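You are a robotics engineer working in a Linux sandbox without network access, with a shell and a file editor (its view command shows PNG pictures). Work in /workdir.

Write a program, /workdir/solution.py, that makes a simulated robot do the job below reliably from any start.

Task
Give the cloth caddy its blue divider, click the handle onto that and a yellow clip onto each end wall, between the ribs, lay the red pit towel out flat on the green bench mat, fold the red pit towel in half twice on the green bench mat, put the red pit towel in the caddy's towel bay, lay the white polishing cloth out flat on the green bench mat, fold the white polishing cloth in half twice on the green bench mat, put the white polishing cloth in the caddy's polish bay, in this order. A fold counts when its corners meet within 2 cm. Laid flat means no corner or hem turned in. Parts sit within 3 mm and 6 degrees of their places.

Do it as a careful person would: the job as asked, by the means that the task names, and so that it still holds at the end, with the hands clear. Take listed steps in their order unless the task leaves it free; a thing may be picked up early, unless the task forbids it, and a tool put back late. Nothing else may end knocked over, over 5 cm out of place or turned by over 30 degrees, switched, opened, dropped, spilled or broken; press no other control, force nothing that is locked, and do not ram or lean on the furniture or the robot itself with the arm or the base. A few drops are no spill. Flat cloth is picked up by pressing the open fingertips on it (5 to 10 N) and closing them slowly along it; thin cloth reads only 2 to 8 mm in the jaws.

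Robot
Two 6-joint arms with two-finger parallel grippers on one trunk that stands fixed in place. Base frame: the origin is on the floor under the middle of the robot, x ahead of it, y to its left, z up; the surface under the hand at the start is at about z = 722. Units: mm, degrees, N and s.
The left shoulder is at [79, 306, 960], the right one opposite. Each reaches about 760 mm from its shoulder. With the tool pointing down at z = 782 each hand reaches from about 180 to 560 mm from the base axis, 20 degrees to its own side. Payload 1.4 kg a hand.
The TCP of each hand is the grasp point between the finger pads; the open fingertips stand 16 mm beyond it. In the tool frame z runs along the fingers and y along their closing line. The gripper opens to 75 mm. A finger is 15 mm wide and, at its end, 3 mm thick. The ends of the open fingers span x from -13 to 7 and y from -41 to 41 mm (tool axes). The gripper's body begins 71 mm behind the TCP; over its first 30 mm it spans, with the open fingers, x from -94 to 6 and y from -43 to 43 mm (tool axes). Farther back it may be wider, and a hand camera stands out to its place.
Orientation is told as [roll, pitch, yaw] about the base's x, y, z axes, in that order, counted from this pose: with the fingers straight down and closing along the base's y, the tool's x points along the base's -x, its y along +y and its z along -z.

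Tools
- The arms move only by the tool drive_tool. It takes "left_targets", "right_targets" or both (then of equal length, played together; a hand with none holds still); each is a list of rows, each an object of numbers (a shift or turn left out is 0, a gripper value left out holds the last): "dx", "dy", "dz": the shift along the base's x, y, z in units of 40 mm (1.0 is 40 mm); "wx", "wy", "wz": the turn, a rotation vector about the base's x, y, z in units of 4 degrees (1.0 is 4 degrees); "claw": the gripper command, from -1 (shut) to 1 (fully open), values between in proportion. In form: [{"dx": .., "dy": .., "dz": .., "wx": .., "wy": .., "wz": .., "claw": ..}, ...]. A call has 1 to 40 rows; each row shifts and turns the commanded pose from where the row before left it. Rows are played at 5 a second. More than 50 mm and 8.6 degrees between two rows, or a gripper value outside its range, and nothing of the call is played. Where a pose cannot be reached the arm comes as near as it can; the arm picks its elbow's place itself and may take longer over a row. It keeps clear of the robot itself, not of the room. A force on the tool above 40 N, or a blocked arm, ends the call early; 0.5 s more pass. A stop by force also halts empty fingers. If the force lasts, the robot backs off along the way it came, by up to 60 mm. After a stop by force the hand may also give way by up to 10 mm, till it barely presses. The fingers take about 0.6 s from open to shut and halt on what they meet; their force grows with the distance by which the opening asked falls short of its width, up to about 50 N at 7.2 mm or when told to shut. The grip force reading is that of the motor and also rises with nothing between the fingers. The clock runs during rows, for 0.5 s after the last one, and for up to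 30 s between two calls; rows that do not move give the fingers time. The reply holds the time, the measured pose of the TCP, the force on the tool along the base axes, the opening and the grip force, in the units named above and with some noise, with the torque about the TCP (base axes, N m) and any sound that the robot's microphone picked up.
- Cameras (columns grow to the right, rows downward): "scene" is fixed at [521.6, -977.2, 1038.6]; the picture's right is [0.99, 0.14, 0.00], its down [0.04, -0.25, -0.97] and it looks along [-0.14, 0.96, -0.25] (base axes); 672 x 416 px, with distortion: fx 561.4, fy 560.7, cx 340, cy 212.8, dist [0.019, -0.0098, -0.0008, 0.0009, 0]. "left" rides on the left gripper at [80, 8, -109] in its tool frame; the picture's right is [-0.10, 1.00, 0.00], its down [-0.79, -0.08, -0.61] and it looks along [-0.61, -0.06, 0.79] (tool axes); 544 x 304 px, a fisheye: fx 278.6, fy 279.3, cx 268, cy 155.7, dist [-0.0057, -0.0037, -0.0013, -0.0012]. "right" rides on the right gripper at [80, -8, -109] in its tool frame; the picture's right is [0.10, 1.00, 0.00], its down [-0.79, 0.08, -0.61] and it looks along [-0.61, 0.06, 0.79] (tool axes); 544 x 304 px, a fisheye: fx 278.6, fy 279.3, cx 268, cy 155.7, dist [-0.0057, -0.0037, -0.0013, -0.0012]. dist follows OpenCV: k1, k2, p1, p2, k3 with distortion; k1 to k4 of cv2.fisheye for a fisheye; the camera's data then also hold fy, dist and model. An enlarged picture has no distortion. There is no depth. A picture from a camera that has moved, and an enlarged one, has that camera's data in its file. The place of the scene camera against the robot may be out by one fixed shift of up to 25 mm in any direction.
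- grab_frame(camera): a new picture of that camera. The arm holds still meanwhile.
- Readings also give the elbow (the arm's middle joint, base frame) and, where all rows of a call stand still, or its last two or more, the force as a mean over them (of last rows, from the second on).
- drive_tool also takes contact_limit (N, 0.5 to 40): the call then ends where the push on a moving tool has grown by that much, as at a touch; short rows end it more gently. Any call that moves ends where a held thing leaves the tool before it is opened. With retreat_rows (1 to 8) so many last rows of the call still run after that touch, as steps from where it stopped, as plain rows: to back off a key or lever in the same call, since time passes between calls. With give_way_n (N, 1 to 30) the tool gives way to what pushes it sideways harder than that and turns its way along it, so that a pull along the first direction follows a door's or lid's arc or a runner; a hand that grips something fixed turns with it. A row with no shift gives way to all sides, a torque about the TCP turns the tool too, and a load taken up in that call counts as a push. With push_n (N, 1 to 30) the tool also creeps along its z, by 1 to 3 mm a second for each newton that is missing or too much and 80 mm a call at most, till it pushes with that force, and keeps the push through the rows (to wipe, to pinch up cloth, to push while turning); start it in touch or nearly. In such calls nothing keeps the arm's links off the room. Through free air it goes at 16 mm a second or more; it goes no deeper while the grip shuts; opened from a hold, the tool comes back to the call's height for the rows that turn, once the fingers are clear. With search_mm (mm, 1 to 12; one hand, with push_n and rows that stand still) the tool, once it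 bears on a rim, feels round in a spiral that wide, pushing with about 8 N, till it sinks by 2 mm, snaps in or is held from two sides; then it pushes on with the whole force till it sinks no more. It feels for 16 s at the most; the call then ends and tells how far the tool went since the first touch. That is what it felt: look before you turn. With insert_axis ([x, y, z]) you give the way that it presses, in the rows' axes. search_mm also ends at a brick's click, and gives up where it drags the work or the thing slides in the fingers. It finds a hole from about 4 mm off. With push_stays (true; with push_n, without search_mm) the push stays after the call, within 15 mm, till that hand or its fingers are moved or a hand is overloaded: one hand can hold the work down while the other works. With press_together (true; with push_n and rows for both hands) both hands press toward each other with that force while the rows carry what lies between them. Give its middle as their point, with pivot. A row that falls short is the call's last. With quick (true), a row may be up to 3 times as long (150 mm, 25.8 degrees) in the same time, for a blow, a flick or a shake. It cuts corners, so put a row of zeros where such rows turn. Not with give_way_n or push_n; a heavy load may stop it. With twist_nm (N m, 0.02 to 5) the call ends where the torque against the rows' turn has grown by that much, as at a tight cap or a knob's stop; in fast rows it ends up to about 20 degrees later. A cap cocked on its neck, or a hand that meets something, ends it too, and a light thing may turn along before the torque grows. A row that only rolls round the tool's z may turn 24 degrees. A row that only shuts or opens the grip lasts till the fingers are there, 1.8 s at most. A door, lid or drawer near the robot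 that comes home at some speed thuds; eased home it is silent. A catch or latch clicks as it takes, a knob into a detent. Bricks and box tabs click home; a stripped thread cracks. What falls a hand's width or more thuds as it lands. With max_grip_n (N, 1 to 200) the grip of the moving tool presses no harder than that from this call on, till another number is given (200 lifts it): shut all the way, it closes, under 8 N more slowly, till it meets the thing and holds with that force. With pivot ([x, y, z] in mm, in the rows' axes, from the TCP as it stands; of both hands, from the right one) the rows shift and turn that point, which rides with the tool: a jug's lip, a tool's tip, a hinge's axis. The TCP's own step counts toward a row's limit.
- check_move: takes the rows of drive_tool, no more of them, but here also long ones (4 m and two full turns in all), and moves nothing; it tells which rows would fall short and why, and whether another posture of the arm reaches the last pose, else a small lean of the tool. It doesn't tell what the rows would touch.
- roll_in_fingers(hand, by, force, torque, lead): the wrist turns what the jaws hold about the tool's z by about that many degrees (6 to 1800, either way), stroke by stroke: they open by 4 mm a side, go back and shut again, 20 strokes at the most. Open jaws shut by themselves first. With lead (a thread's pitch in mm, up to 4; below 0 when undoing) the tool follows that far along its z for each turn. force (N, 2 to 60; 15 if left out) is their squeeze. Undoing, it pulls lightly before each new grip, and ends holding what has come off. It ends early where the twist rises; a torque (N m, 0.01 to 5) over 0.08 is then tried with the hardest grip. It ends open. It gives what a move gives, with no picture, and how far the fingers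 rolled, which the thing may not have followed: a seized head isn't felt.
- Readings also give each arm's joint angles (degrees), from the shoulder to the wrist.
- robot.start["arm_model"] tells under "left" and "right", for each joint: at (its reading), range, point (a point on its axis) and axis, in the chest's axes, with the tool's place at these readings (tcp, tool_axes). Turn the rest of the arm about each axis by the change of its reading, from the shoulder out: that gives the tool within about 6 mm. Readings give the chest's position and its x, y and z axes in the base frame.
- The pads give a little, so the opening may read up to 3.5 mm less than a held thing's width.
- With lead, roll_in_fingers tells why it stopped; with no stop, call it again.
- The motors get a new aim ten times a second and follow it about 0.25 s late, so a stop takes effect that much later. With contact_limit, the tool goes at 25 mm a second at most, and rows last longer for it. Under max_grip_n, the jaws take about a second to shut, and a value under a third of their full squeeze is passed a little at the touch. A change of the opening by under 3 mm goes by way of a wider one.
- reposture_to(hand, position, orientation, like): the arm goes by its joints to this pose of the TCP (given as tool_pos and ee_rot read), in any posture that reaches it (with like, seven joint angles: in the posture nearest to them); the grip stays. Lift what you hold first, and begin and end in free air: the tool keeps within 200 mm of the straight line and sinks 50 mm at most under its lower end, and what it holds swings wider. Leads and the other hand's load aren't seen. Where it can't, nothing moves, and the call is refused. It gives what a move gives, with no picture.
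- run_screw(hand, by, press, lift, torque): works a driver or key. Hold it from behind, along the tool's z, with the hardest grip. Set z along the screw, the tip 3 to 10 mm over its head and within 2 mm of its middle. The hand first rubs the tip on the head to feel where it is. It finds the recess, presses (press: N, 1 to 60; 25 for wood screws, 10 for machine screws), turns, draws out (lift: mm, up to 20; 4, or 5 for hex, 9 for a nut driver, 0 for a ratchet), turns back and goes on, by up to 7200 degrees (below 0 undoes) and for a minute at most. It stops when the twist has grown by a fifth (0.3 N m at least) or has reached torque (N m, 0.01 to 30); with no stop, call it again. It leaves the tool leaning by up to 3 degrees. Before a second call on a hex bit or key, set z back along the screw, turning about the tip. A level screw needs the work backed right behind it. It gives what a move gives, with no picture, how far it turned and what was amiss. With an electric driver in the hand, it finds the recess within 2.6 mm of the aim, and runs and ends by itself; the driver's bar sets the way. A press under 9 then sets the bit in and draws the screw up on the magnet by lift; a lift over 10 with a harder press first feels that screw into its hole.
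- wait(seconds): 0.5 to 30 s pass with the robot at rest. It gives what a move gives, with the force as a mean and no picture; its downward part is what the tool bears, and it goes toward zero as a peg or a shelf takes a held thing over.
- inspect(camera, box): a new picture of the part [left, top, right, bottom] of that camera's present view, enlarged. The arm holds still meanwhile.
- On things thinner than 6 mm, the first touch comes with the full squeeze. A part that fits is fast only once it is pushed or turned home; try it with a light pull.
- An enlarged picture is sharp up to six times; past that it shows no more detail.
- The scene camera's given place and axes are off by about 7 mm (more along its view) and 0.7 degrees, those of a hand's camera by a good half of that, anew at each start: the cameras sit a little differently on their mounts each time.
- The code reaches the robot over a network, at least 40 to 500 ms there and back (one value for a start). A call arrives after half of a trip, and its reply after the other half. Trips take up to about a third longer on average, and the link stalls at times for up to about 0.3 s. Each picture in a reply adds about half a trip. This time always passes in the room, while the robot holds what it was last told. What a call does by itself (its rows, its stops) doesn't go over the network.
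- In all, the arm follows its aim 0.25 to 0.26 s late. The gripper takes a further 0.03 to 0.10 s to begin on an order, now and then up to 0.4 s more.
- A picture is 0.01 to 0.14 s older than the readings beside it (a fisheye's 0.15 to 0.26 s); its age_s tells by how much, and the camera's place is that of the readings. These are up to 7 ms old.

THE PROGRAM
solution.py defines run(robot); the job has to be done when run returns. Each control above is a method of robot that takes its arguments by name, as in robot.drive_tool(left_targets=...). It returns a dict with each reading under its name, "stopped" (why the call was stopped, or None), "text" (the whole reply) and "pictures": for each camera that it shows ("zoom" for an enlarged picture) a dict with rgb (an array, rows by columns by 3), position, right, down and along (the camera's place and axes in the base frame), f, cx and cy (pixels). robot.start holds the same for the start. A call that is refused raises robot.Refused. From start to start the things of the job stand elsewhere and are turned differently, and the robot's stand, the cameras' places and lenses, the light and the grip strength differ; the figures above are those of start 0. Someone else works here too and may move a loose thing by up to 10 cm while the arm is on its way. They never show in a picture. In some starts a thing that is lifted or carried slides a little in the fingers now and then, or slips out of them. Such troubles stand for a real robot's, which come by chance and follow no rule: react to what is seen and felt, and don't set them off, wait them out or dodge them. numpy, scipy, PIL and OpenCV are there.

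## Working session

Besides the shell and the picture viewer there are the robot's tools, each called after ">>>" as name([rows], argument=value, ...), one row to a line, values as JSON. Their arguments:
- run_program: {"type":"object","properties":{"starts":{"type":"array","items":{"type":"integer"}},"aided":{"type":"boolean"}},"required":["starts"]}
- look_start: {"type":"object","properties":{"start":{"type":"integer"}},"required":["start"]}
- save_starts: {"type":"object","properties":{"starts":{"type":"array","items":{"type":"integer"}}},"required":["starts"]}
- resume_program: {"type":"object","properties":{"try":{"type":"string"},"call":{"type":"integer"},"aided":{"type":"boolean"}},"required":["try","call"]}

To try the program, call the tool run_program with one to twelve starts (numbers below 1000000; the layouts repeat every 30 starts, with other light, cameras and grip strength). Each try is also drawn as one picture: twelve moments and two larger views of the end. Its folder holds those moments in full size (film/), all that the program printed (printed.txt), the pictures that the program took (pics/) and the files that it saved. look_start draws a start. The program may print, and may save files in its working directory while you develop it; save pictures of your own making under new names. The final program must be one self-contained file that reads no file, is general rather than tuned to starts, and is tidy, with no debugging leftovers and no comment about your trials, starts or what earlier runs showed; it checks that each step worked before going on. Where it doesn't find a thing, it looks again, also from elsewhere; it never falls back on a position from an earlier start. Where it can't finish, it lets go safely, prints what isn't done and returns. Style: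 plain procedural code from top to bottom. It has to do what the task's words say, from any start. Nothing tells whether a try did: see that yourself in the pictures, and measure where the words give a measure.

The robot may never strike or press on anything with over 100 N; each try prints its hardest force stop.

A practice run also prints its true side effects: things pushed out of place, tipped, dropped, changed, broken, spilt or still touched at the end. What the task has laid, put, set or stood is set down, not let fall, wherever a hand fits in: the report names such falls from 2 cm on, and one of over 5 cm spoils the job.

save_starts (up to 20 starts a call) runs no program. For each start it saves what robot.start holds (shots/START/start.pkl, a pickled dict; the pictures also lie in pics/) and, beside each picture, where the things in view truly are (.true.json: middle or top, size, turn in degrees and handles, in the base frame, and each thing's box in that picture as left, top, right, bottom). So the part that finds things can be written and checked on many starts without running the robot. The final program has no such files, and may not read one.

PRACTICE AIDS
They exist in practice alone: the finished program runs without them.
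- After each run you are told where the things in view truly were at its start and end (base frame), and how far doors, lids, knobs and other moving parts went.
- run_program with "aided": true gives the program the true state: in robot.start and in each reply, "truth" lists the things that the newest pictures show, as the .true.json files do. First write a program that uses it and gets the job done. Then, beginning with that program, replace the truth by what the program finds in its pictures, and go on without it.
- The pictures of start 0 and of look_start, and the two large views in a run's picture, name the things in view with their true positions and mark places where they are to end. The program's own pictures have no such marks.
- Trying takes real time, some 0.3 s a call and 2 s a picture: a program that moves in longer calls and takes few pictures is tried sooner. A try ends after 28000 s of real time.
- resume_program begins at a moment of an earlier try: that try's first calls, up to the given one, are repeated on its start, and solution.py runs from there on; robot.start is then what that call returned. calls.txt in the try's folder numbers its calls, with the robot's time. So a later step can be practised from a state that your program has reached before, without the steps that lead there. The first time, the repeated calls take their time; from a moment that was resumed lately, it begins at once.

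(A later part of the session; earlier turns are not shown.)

```bash
cd /workdir; cat src/b_vision.py
```

```text
# ---------------------------------------------------------------- pictures

WIDE, AHEAD, BELOW, FINGERS = [60, 0, 484, 200], [90, 0, 454, 200], [90, 0, 454, 60], [170, 60, 370, 260]
MAT_TOP, FLOOR, RIM = TABLE + 2, TABLE + 4, TABLE + 44
MAT, CADDY, LABEL = np.array([320.0, 330.0, 2.0]), np.array([358.0, 178.0, 43.6]), np.array([42.0, 120.0, 0.0])


def finger_points(gap, side, margin=0.0):
    """Points on one finger, in the tool frame."""
    points = []
    for z in np.r_[16 + margin, 12:-36:-4, -45, -57, -66]:
        thickness = np.interp(-z, [-16, 13, 57], [3, 6, 24])
        for x in np.linspace(7 + margin, -6 - margin - 0.8 * (16 - z), 6):
            points += [[x, side * (gap / 2 + y), z] for y in (-margin, thickness / 2, thickness + margin)]
    return np.array(points)


def box_corners(size, centre=(0, 0, 0)):
    return np.array([[x, y, z] for x in (-0.5, 0.5) for y in (-0.5, 0.5) for z in (-0.5, 0.5)]) * size + centre


def project(view, points):
    seen = local(view['camera'], points)
    return seen[..., :2] / np.maximum(seen[..., 2:], 1) * view['f'] + view['centre']


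def cover(view, points):
    """The pixels that a convex body covers."""
    mask = np.zeros(view['rgb'].shape[:2], np.uint8)
    cv2.fillConvexPoly(mask, cv2.convexHull(np.clip(project(view, points), -9999, 9999).round().astype(np.int32)), 1)
    return mask > 0


def camera_mount(hand, errors):
    return S['mount'][hand][0] + errors[6:9], turn(errors[9:12]) @ S['mount'][hand][1]


def camera_pose(view, errors):
    return compose(true_pose(view['hand'], view['read'], errors), camera_mount(view['hand'], errors))


def picture_pose(picture):
    u, _, v = np.linalg.svd(np.column_stack([picture['right'], picture['down'], picture['along']]))
    return np.array(picture['position'], float), u @ v


def look(hand, box=AHEAD):
    """Takes an undistorted picture with a hand's camera."""
    if S['queue'][hand]:
        pause(hand, 1)
    play()
    picture = S['robot'].inspect(camera=hand, box=box)['pictures']['zoom']
    view = {'hand': hand, 'rgb': np.asarray(picture['rgb'], np.float32), 'f': picture['f'],
            'centre': np.array([picture['cx'], picture['cy']]) - 0.4,
            'read': compose(picture_pose(picture), invert(S['mount'][hand]))}
    view['camera'] = camera_pose(view, errors_of(hand))
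    view['tool'] = true_pose(hand, view['read'], errors_of(hand))
    view['hidden'] = cover(view, place(view['tool'], box_corners([100, 130, 40], [-42, 0, -82])))
    for side in (-1, 1):
        view['hidden'] |= cover(view, place(view['tool'], finger_points(opening(hand), side, 1.2)))
    return view


def tint(view, name):
    """A picture that is above zero on things of one colour, with NaN where the hand is in the way."""
    red, green, blue = view['rgb'].transpose(2, 0, 1)
    light = (red + green + blue) / 3 + 10
    value = {'green': lambda: np.minimum(green - red - 0.15 * light, green - blue),
             'grey': lambda: 1.5 * (0.12 * light - green + blue),
             'dark': lambda: 0.6 * cv2.blur(light, (61, 61)) - 0.8 * light,
             'wood': lambda: np.minimum(red - green, green - blue - 0.18 * light),
             'yellow': lambda: 0.6 * np.minimum(1.6 * green - 0.6 * red - blue - 0.45 * light, 3 * (red - 0.85 * green)),
             'blue': lambda: 0.8 * np.minimum(green - red - 0.4 * light, 2 * (blue - 0.95 * green)),
             'red': lambda: red - 1.5 * green + 0.5 * blue - 0.3 * light,
             'white': lambda: np.min([0.22 * light - green + red, 0.33 * light - red + blue, light - 85], axis=0),
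             }[name]() / cv2.blur(light, (61, 61))
    value[view['hidden']] = np.nan
    return value


def sample(image, pixels):
    pixels = pixels.astype(np.float32)
    return cv2.remap(image, pixels[..., 0], pixels[..., 1], cv2.INTER_LINEAR, borderValue=(np.nan,) * 3)


def ground(centre, radius, step):
    """A level square grid of points; rows run along y and columns along x."""
    x, y = np.meshgrid(*[np.arange(-radius, radius + step / 2, step)] * 2)
    return np.dstack([x, y, 0 * x]) + centre


def find_rectangle(evidence, grid, size, border):
    """The pose of the rectangle that best holds positive evidence with negative evidence around it, and its score."""
    step = grid[0, 1, 0] - grid[0, 0, 0]
    patch = ground(np.zeros(3), step * int((length(size[:2]) / 2 + border) / step + 1), step)
    evidence = np.nan_to_num(evidence).astype(np.float32)
    best = None, -1.0
    for angle in np.arange(-90, 90, 3 if size[0] > 100 else 6):
        beyond = (np.abs(patch @ yaw(angle))[..., :2] - size[:2] / 2).max(axis=2)
        inside, ring = beyond < 0, (beyond >= 0) & (beyond < border)
        score = cv2.filter2D(evidence, -1, np.float32(0.6 * inside / inside.sum() - 0.4 * ring / ring.sum()), borderType=cv2.BORDER_CONSTANT)
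        _, top, _, (column, row) = cv2.minMaxLoc(score)
        if top > best[1]:
            best = (grid[row, column], yaw(angle)), top
    return best


def box_edges(size, centre, margin, spacing, top_only=False):
    """Points along a box's edges: for each its place and the normals of the two faces that meet there."""
    axes, edges = np.eye(3), []
    for along, first, second in ((1, 0, 2), (0, 1, 2)) + (() if top_only else ((2, 0, 1),)):
        half = size[along] / 2 - margin
        for one in (-axes[first], axes[first]):
            for other in ((UP,) if top_only else (-axes[second], axes[second])):
                for offset in np.linspace(-half, half, int(2 * half / spacing) + 1):
                    edges.append([centre + (one + other) * size / 2 + offset * axes[along], one, other])
    return np.array(edges)


def placed_edges(pose, edges):
    edges = edges @ pose[1].T
    edges[:, 0] += pose[0]
    return edges


def find_edges(view, image, edges, span):
    """Looks across each edge for the steepest outward fall of the image. Gives which were found, where, and the normals."""
    pixels = project(view, edges[:, 0])
    normals = unit(project(view, edges[:, 0] + np.cross(edges[:, 1], edges[:, 2])) - pixels)[:, ::-1] * [1, -1]
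    normals *= np.sign(((project(view, edges[:, 0] + edges[:, 1]) - pixels) * normals).sum(1))[:, None]
    offsets = np.arange(-span - 2, span + 2.1, 0.5)
    profile = sample(image, pixels[:, None] + normals[:, None] * offsets[:, None])
    fall = np.nan_to_num(profile[:, :-4] - profile[:, 4:])
    peak, each = fall[:, 1:-1].argmax(1) + 1, np.arange(len(edges))
    before, top, after = fall[each, peak - 1], fall[each, peak], fall[each, peak + 1]
    offset = offsets[peak + 2] + 0.25 * (before - after) / np.minimum(before - 2 * top + after, -1e-9)
    found = (top > 0.17) & (before > 0) & (after > 0) & (top >= before) & (top >= after)
    return found, pixels + normals * offset[:, None], normals


def misfit(view, points, pixels, normals):
    """How far points project from pixels along the normals, and the gradient of that by the points' places."""
    seen = local(view['camera'], points)
    slope = np.c_[normals, -(normals * seen[:, :2]).sum(1) / seen[:, 2]] * view['f'] / seen[:, 2:]
    return ((project(view, points) - pixels) * normals).sum(1), slope @ view['camera'][1].T


def by_motion(points, gradient, pivot):
    """The gradient by a shift and a turn of all points about a pivot."""
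    return np.c_[gradient, np.radians(np.cross(points - pivot, gradient))]


def weights(residual, scale):
    return 0.2 / (1 + (residual / scale) ** 2) ** 2 / scale ** 2


def narrowing(span):
    return [(width, 0.45 * width - 0.75) for width in (45, 32, 20, 12, 7, 4, 3) if width <= span]


# ---------------------------------------------------------------- the mat, the caddy and the arms' errors

def frame(name, calibration=None):
    """The pose of the mat's or the caddy's middle, at floor level."""
    x, y, angle = (S['calibration'] if calibration is None else calibration)[SLOT[name]]
    return np.array([x, y, 0.0]), yaw(angle)


def set_frame(name, pose):
    slot = SLOT[name]
    S['calibration'][slot] = pose[0][0], pose[0][1], bearing(pose[1][:, 0])
    S['covariance'][slot, :] = S['covariance'][:, slot] = 0
    S['covariance'][slot, slot] = np.diag([400.0, 400.0, 25.0])


LANDMARKS = [('mat', 'green', box_edges(MAT, (TABLE + 1) * UP, 15, 6, True)),
             ('caddy', 'grey', box_edges(CADDY, (TABLE + CADDY[2] / 2) * UP, 12, 6, True)),
             ('caddy', 'dark', np.vstack([box_edges(LABEL, np.array([x, 0, FLOOR + 0.6]), 3, 3, True) for x in (-69, 109)]))]


def over_caddy(view, points, z, margin):
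    """Whether the lines of sight to the points cross the caddy's outline at a height."""
    sight = view['camera'][0] - points
    crossing = local(frame('caddy'), points + sight * (z - points[..., 2:]) / sight[..., 2:])
    return (np.abs(crossing[..., :2]) < CADDY[:2] / 2 + margin).all(-1)


def in_sight(view, colour, edges):
    if colour == 'green':
        return ~(over_caddy(view, edges[:, 0], RIM, 6) | over_caddy(view, edges[:, 0], RIM - 20, 6))
    if colour == 'grey':
        return ((view['camera'][0] - edges[:, 0]) * edges[:, 1]).sum(1) < -10
    return over_caddy(view, edges[:, 0], RIM, -9)


def locate(view, span=7, names=('mat', 'caddy'), least=0.0):
    """Fits the calibration to the edges of the mat, the caddy and its labels. Gives the share of them that fit, by name.

    The fit is kept unless one of the shares is below the least one."""
    slot, count = SLOT[view['hand']], len(S['calibration'])
    prior = np.r_[S['calibration'], np.zeros(6)]  # the last six: what this one view is off by besides
    certainty = np.diag(np.r_[np.zeros(count), [0.5 ** -2] * 3, [0.15 ** -2] * 3])
    certainty[:count, :count] = np.linalg.inv(S['covariance'])
    camera = camera_pose(view, prior[slot])
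    moves = np.c_[np.zeros((6, count)), np.eye(6)]
    for index, step in enumerate(np.eye(21) * 0.01):
        moved = camera_pose(view, prior[slot] + step)
        moves[:, slot.start + index] = np.r_[moved[0] - camera[0], turn_vector(moved[1] @ camera[1].T)] / 0.01
    landmarks = [(name, colour, edges, tint(view, colour)) for name, colour, edges in LANDMARKS if name in names]
    state, first_guess = prior.copy(), camera
    view['camera'] = camera
    for width, scale in narrowing(span):
        matches, shown = [], dict.fromkeys(names, 1)
        for name, colour, edges, image in landmarks:
            placed = placed_edges(frame(name, state), edges)
            visible = in_sight(view, colour, placed) & np.isfinite(sample(image, project(view, placed[:, :1]))[:, 0])
            found, pixels, normals = find_edges(view, image, placed, width)
            found &= visible & (colour != 'dark' or width <= 12)
            matches.append((name, edges[found, 0], pixels[found], normals[found]))
            shown[name] += visible.sum()
        for _ in range(3):
            normal, pull, fitting = certainty.copy(), certainty @ (state - prior), dict.fromkeys(names, 1)
            for name, points, pixels, normals in matches:
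                points = place(frame(name, state), points)
                residual, gradient = misfit(view, points, pixels, normals)
                jacobian = -by_motion(points, gradient, view['camera'][0]) @ moves
                jacobian[:, SLOT[name]] = by_motion(points, gradient, frame(name, state)[0])[:, [0, 1, 5]]
                weighted = jacobian.T * weights(residual, scale)
                normal, pull = normal + weighted @ jacobian, pull + weighted @ residual
                fitting[name] += (np.abs(residual) < 1.2).sum()
            state -= np.linalg.solve(normal, pull)
            camera = camera_pose(view, state[slot])
            view['camera'] = camera[0] + state[-6:-3], turn(state[-3:]) @ camera[1]
    shares = {name: fitting[name] / shown[name] for name in names}
    if min(shares.values()) >= least:
        S['calibration'], S['covariance'] = state[:count], np.linalg.inv(normal)[:count, :count]
    else:
        view['camera'] = first_guess
    view['tool'] = compose(view['camera'], invert(camera_mount(view['hand'], errors_of(view['hand']))))
    return shares


def measure_fingertips(hand):
    """Fixes the camera's place on the hand from where the open fingertips show against the mat."""
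    travel(hand, sight_pose(hand, at_height(frame('mat')[0], MAT_TOP), 230, slant=0.58), 75)
    view, slot = look(hand, FINGERS), SLOT[hand]
    greenness = cv2.GaussianBlur(view['rgb'][..., 1] - view['rgb'][..., 0], (0, 0), 0.8)
    for side in (-1, 1):
        tip = np.array([6.6, side * (opening(hand) / 2 + 0.8), 15.7])
        shown = [project(dict(view, camera=camera_mount(hand, errors_of(hand) + step)), tip) for step in np.eye(22, 21, -1) * 0.01]
        left, top = np.maximum(shown[0].astype(int) - 40, 0)
        window = greenness[top:top + 80, left:left + 80]
        _, labels, stats, _ = cv2.connectedComponentsWithStats(np.uint8(window < np.percentile(window, [3, 60]).mean()))
        if len(stats) < 2:
            continue
        rows, columns = np.nonzero(labels == 1 + stats[1:, cv2.CC_STAT_AREA].argmax())
        if rows.min() < 2:
            continue
        seen = np.array([left + columns[rows < rows.min() + 4].mean(), top + rows.min() - 0.5])
        jacobian = np.zeros((2, len(S['calibration'])))
        jacobian[:, slot] = (np.array(shown[1:]) - shown[0]).T / 0.01
        gain = S['covariance'] @ jacobian.T @ np.linalg.inv(jacobian @ S['covariance'] @ jacobian.T + np.eye(2) * 0.5)
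        S['calibration'] = S['calibration'] + gain @ (seen - shown[0])
        S['covariance'] = S['covariance'] - gain @ jacobian @ S['covariance']


def find_landmark(name, views):
    """Finds the mat or the caddy in views from high above the bench."""
    size, colour = (MAT, 'green') if name == 'mat' else (CADDY, 'grey')
    grid = ground(np.array([480, 0, TABLE + size[2]]), 520, 5)
    evidence = sum(np.nan_to_num(np.sign(sample(tint(view, colour), project(view, grid)))) for view in views)
    wood = np.any([sample(tint(view, 'wood'), project(view, grid)) > 0 for view in views], axis=0)
    bench = np.zeros(wood.shape, np.uint8)
    if wood.any():
        cv2.fillConvexPoly(bench, cv2.convexHull(cv2.findNonZero(np.uint8(wood))), 1)
    pose, score = find_rectangle(np.sign(evidence) * bench, grid, size, 20)
    if score > 0.5:
        set_frame(name, (pose[0], yaw(wrap(bearing(pose[1][:, 0]), 90 if name == 'mat' else 180))))
    return score > 0.5


def park(hand):
    travel(hand, reach(hand, np.array([270.0, 330.0 * SIDE[hand], 930.0])))


def sight_pose(hand, point, height, spin=0, slant=0.2):
    """A pose whose camera, at a height over a point, sees it at a slant to the fingers' direction (the tips are at 0.58)."""
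    poses = []
    for tilt in range(0, 62, 2):
        rotation = yaw(outward(hand, point)) @ turn([0, -tilt, 0]) @ yaw(spin) @ DOWN
        sight = rotation @ [-slant, 0, 1]
        poses.append((point + sight * height / min(sight[2], -0.3) - rotation @ S['mount'][hand][0], rotation))
        if reserve(hand, poses[-1]) > 4:
            return poses[-1]
    return max(poses, key=lambda pose: reserve(hand, pose))


def calibrate_on(hand, name, spins, refind):
    """Looks down on the mat or the caddy with the hand turned each way, until the model fits what it sees."""
    fitted = 0
    for spin in spins + (25, -25):
        travel(hand, sight_pose(hand, at_height(frame(name)[0], TABLE), 340, spin), 75)
        view = look(hand, WIDE)
        if refind and not fitted and not find_landmark(name, [view]):
            continue
        if locate(view, 45, (name,), 0.6)[name] >= 0.6:
            fitted += 1
        if fitted == len(spins):
            return view
    raise RuntimeError(f'the {name} does not show as expected')


def survey():
    """Finds the mat and the caddy, and calibrates both arms and cameras on them."""
    views = []
    for x, y, tilt in ((370, 170, 9), (330, 260, 3), (430, 120, 27)):
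        plan_together({hand: reach(hand, np.array([x, y * SIDE[hand], 1030.0]), 0, tilt) for hand in SIDE}, claw=75)
        views += [look(hand, WIDE) for hand in SIDE]
        if find_landmark('mat', views) and find_landmark('caddy', views):
            break
    else:
        raise RuntimeError('the mat and the caddy were not both found')
    park('left')
    measure_fingertips('right')
    calibrate_on('right', 'mat', (0, 70, -70), True)
    park('right')
    play()
    measure_fingertips('left')
    calibrate_on('left', 'mat', (0,), False)
    locate(calibrate_on('left', 'caddy', (0, 70, -70), True), 12)
```

```bash
cd /workdir; cat src/c_parts.py src/y_begin.py src/dbg.py src/e3.py
```

```text
# ---------------------------------------------------------------- finding the parts

SIZE = {'divider': np.array([171.0, 4.0, 62.0]), 'handle': np.array([82.0, 20.0, 20.0]), 'clip': np.array([36.0, 11.0, 18.0])}
COLOUR = {'divider': 'blue', 'handle': 'dark', 'clip': 'yellow'}
PLATE, TAB = np.array([171.0, 4.0, 40.0]), np.array([70.0, 4.0, 22.0])
BAY = {'polish': -89.0, 'towel': 89.0}


def part_edges(name):
    if name != 'divider':
        return box_edges(SIZE[name], np.zeros(3), 2.5, 2)
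    plate, tab = box_edges(PLATE, -11 * UP, 2, 3), box_edges(TAB, 20 * UP, 2, 2)
    free = np.abs(plate[:, 0, 0]) > np.where(plate[:, 0, 2] > 0, 40, 66)
    return np.vstack([plate[free], tab[tab[:, 0, 2] > 12]])


def fit_part(views, name, pose, spread, span, axes=np.eye(3), pivot=None):
    """Fits a part's pose to its outline. Spread: how far it may shift along and turn about the given axes.

    Gives the pose and the share of the outline in view that fits."""
    edges, images = part_edges(name), [tint(view, COLOUR[name]) for view in views]
    basis = np.kron(np.eye(2), axes) * spread
    pivot = pose[0] if pivot is None else pivot
    state, fitted, share = np.zeros(6), pose, 0.0
    for width, scale in narrowing(span):
        matches, outline_count = [], 0
        for view, image in zip(views, images):
            placed = placed_edges(fitted, edges)
            facing = ((view['camera'][0] - placed[:, :1]) * placed[:, 1:]).sum(2) > 0
            outline = (facing[:, 0] != facing[:, 1]) & np.isfinite(sample(image, project(view, placed[:, :1]))[:, 0])
            found, pixels, normals = find_edges(view, image, placed, width)
            matches.append((view, edges[found & outline, 0], pixels[found & outline], normals[found & outline]))
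            outline_count += outline.sum()
        for _ in range(3):
            normal, pull, fitting = np.eye(6), state.copy(), 0
            for view, points, pixels, normals in matches:
                residual, gradient = misfit(view, place(fitted, points), pixels, normals)
                jacobian = by_motion(place(fitted, points), gradient, pivot) @ basis
                weighted = jacobian.T * weights(residual, 2 * scale) * 4
                normal, pull = normal + weighted @ jacobian, pull + weighted @ residual
                fitting += (np.abs(residual) < 2).sum()
            state -= np.linalg.solve(normal, pull)
            motion = basis @ state
            fitted = pivot + motion[:3] + turn(motion[3:]) @ (pose[0] - pivot), turn(motion[3:]) @ pose[1]
            share = fitting / max(outline_count, 20)
    return fitted, share


STANDING = np.array([8, 8, 0.05, 0.05, 0.05, 8])


def spot_part(view, name, centre, radius, taken=()):
    """Looks for an upright part around a point on the surface that it stands on. Gives its pose, or None."""
    size = SIZE[name]
    grid = ground(centre + size[2] / 2 * UP, radius, 1.5 if radius < 120 else 3)
    pixels = project(view, grid)
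    if name == 'handle':
        light = sample(np.where(view['hidden'], np.nan, view['rgb'].mean(2)), pixels)
        around = cv2.morphologyEx(np.nan_to_num(light), cv2.MORPH_CLOSE, np.ones((35, 35)))
        evidence = np.clip((0.6 - light / (np.minimum(around, np.nanpercentile(light, 75)) + 1)) * 6, -1, 1)
        floor = local(frame('caddy'), grid + (grid - view['camera'][0]) * (grid[0, 0, 2] - FLOOR) / (view['camera'][0][2] - grid[0, 0, 2]))
        on_label = (np.abs(np.abs(floor[..., 0] - 20) - 89) < LABEL[0] / 2 + 1) & (np.abs(floor[..., 1]) < LABEL[1] / 2 + 1)
        evidence[on_label] = np.minimum(evidence[on_label], 0.3)
        evidence[sample(tint(view, 'grey'), pixels) < -0.1] = -1
    else:
        evidence = np.sign(sample(tint(view, COLOUR[name]), pixels))
    for other in taken:
        evidence[sample(np.float32(cover(view, place(other, box_corners(size + 1)))), pixels) > 0.5] = -0.3
    pose, score = find_rectangle(evidence, grid, size + [0, 16 * (name == 'divider'), 0], 8)
    if score < 0.3:
        return None
    pose, share = fit_part([view], name, pose, STANDING, 20 if name == 'divider' else 7)
    S['fit'] = score, share
    return pose if share > 0.3 else None


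def view_bay(hand, bay, height=150):
    middle = place(frame('caddy'), [BAY[bay], 0, FLOOR])
    travel(hand, reach(hand, middle + 25 * unit((middle - arm_base(hand)) * FLAT) + height * UP), 75)
    view = look(hand)
    locate(view)
    return view, middle


def begin(robot):
    S.clear()
    S.update(robot=robot, reply=robot.start, command={}, goal={}, lead={}, push={}, fixed=[],
             queue={hand: [] for hand in SIDE}, calibration=np.r_[ARM_GUESS, ARM_GUESS, np.zeros(6)],
             covariance=np.diag(np.r_[ARM_SPREAD, ARM_SPREAD, np.ones(6)] ** 2))
    S['claw'] = {hand: opening(hand) for hand in SIDE}
    S['mount'] = {hand: compose(invert(reading(hand)), picture_pose(robot.start['pictures'][hand])) for hand in SIDE}
    for hand in SIDE:
        forget_command(hand)


import pickle, time, os, threading, traceback, sys
cv2.setNumThreads(1)
np.set_printoptions(suppress=True,linewidth=200,precision=1,floatmode='fixed')
LOG=[];VIEWS=[];TRUTH={};T0=time.time()
START=int(os.getcwd().split('start')[-1].split('_')[0])
def log(*a):
    with open('log.txt','a') as f: print(len(LOG),*[round(x,2) if isinstance(x,float) else x for x in a],file=f)
class Spy:
    def __init__(s,robot): s.r=robot;s.start=robot.start;s.Refused=robot.Refused;s.note(robot.start)
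    def note(s,r):
        for n in {t['name'] for t in r.get('truth',[])}: TRUTH[n]=[t for t in r['truth'] if t['name']==n]
    def __getattr__(s,name):
        def f(**k):
            t=time.time();r=getattr(s.r,name)(**k);s.note(r)
            d={a:b for a,b in r.items() if a!='pictures'}
            who='>'.join(x.name for x in traceback.extract_stack()[:-1] if x.name in globals() and x.name not in('run','main','play','look'))
            LOG.append((name,k,d,dict(S['command']),who,time.time()-t,{h:goal(h) for h in SIDE},S['calibration'].copy()))
            if 'left_tool_pos' in r:
                x=[l for l in r['text'].split('\n') if l and not l.startswith(('left_','right_','chest','time','left joints','right joints','stops so'))]
                if x and not all('mean' in l for l in x): log('TEXT',who,x)
            return r
        return f
_look=look
def look(hand,box=AHEAD):
    v=_look(hand,box);v['call']=len(LOG);v['who']=LOG[-1][4];v['gap']=opening(hand);v['tools']={h:tool(h) for h in SIDE}
    flush();VIEWS.append(v);return v
def flush():
    for i,v in enumerate(VIEWS):
        if 'rgb' in v and i<len(VIEWS)-2: VIEWS[i]={a:b for a,b in v.items() if a not in('rgb','hidden')}
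    if VIEWS: VIEWS[-1].setdefault('cal',S['calibration'].copy())
def dump():
    flush();pickle.dump((LOG,[{a:b for a,b in v.items() if a not in('rgb','hidden')} for v in VIEWS],{k:v for k,v in S.items() if k not in('robot','reply')}),open('log.pkl','wb'))
def run(robot):
    def dog(): log('WATCHDOG'); dump(); os._exit(3)
    t=threading.Timer(LIMIT,dog); t.daemon=True; t.start()
    try: main(Spy(robot))
    except Exception: log('EXC',traceback.format_exc()[-700:])
    finally: log('END sim',S['reply']['time_s'],'real',time.time()-T0,'cpu',time.process_time()); dump(); t.cancel()
LIMIT=420
def tru(n): return [(np.array(t['centre']),t['yaw']) for t in TRUTH[n]]
def main(robot):
    begin(robot);views=survey()
    cad=tru('cloth caddy')[0][0]*FLAT
    log('cal',S['calibration'][42:],cad,np.sqrt(np.diag(S['covariance']))[42:],'cam',errors_of('left')[6:9],errors_of('right')[6:9])
    def rep(n,N,p):
        if p is None: return log(n,'NONE')
        q=local(frame('caddy'),p[0])+cad;t=min(tru(N),key=lambda t:length(t[0]-q))
        log(n,q-t[0],wrap(bearing(p[1][:,0])-S['calibration'][47]-t[1],180),np.array(S['fit'])*100)
    park('right');v,m=view_bay('left','polish',120)
    rep('handle','carrying handle',spot_part(v,'handle',m,90));a=spot_part(v,'clip',m,90);rep('clip','yellow label clip',a)
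    if a: rep('clip','yellow label clip',spot_part(v,'clip',m,90,[a]))
    rng=np.random.default_rng(START)
    for h,c,hd,tl in(('left',[-89,0,790],-60,0),('left',[177,0,790],0,53),('right',[0,0,800],0,45)):
        park('left' if h=='right' else 'right')
        for i in range(2):
            P=aim(place(frame('caddy'),c)+rng.normal(size=3)*2,hd,tl)
            if i==0: travel(h,raised(P,15))
            n=len(LOG);r=settle(h,P,.6,8);log('settle',h,r,len(LOG)-n,place(tool(h),TIP)-place(P,TIP))
            v=look(h);f=locate(v);log('  seen',round(f['caddy'],2),place(v['tool'],TIP)-place(P,TIP),turn_vector(v['tool'][1]@P[1].T))
    h='right';m=at_height(frame('mat')[0],MAT_TOP)
    travel(h,aim(m+[130,75,130],0,33));v=look(h);locate(v)
    rep('divider','blue divider',spot_part(v,'divider',at_height(m+[150,50,0],FLOOR),220))
    tl=[0,45][START%2];P=aim(m+[tl*2,0,0],[70,10][START%2],tl)
    travel(h,raised(P,25),0);settle(h,raised(P,2));S['lead'][h]*=0
    for d in(6,14,22,30):
        plan(h,raised(P,-d),step=3);pause(h,2);play()
        log('press',d,S['reply'][h+'_wrist_force'],place(tool(h),TIP)-place(P,TIP),inverse(h,S['command'][h])-inverse(h,reading(h)))
    plan(h,raised(P,60));play()
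```

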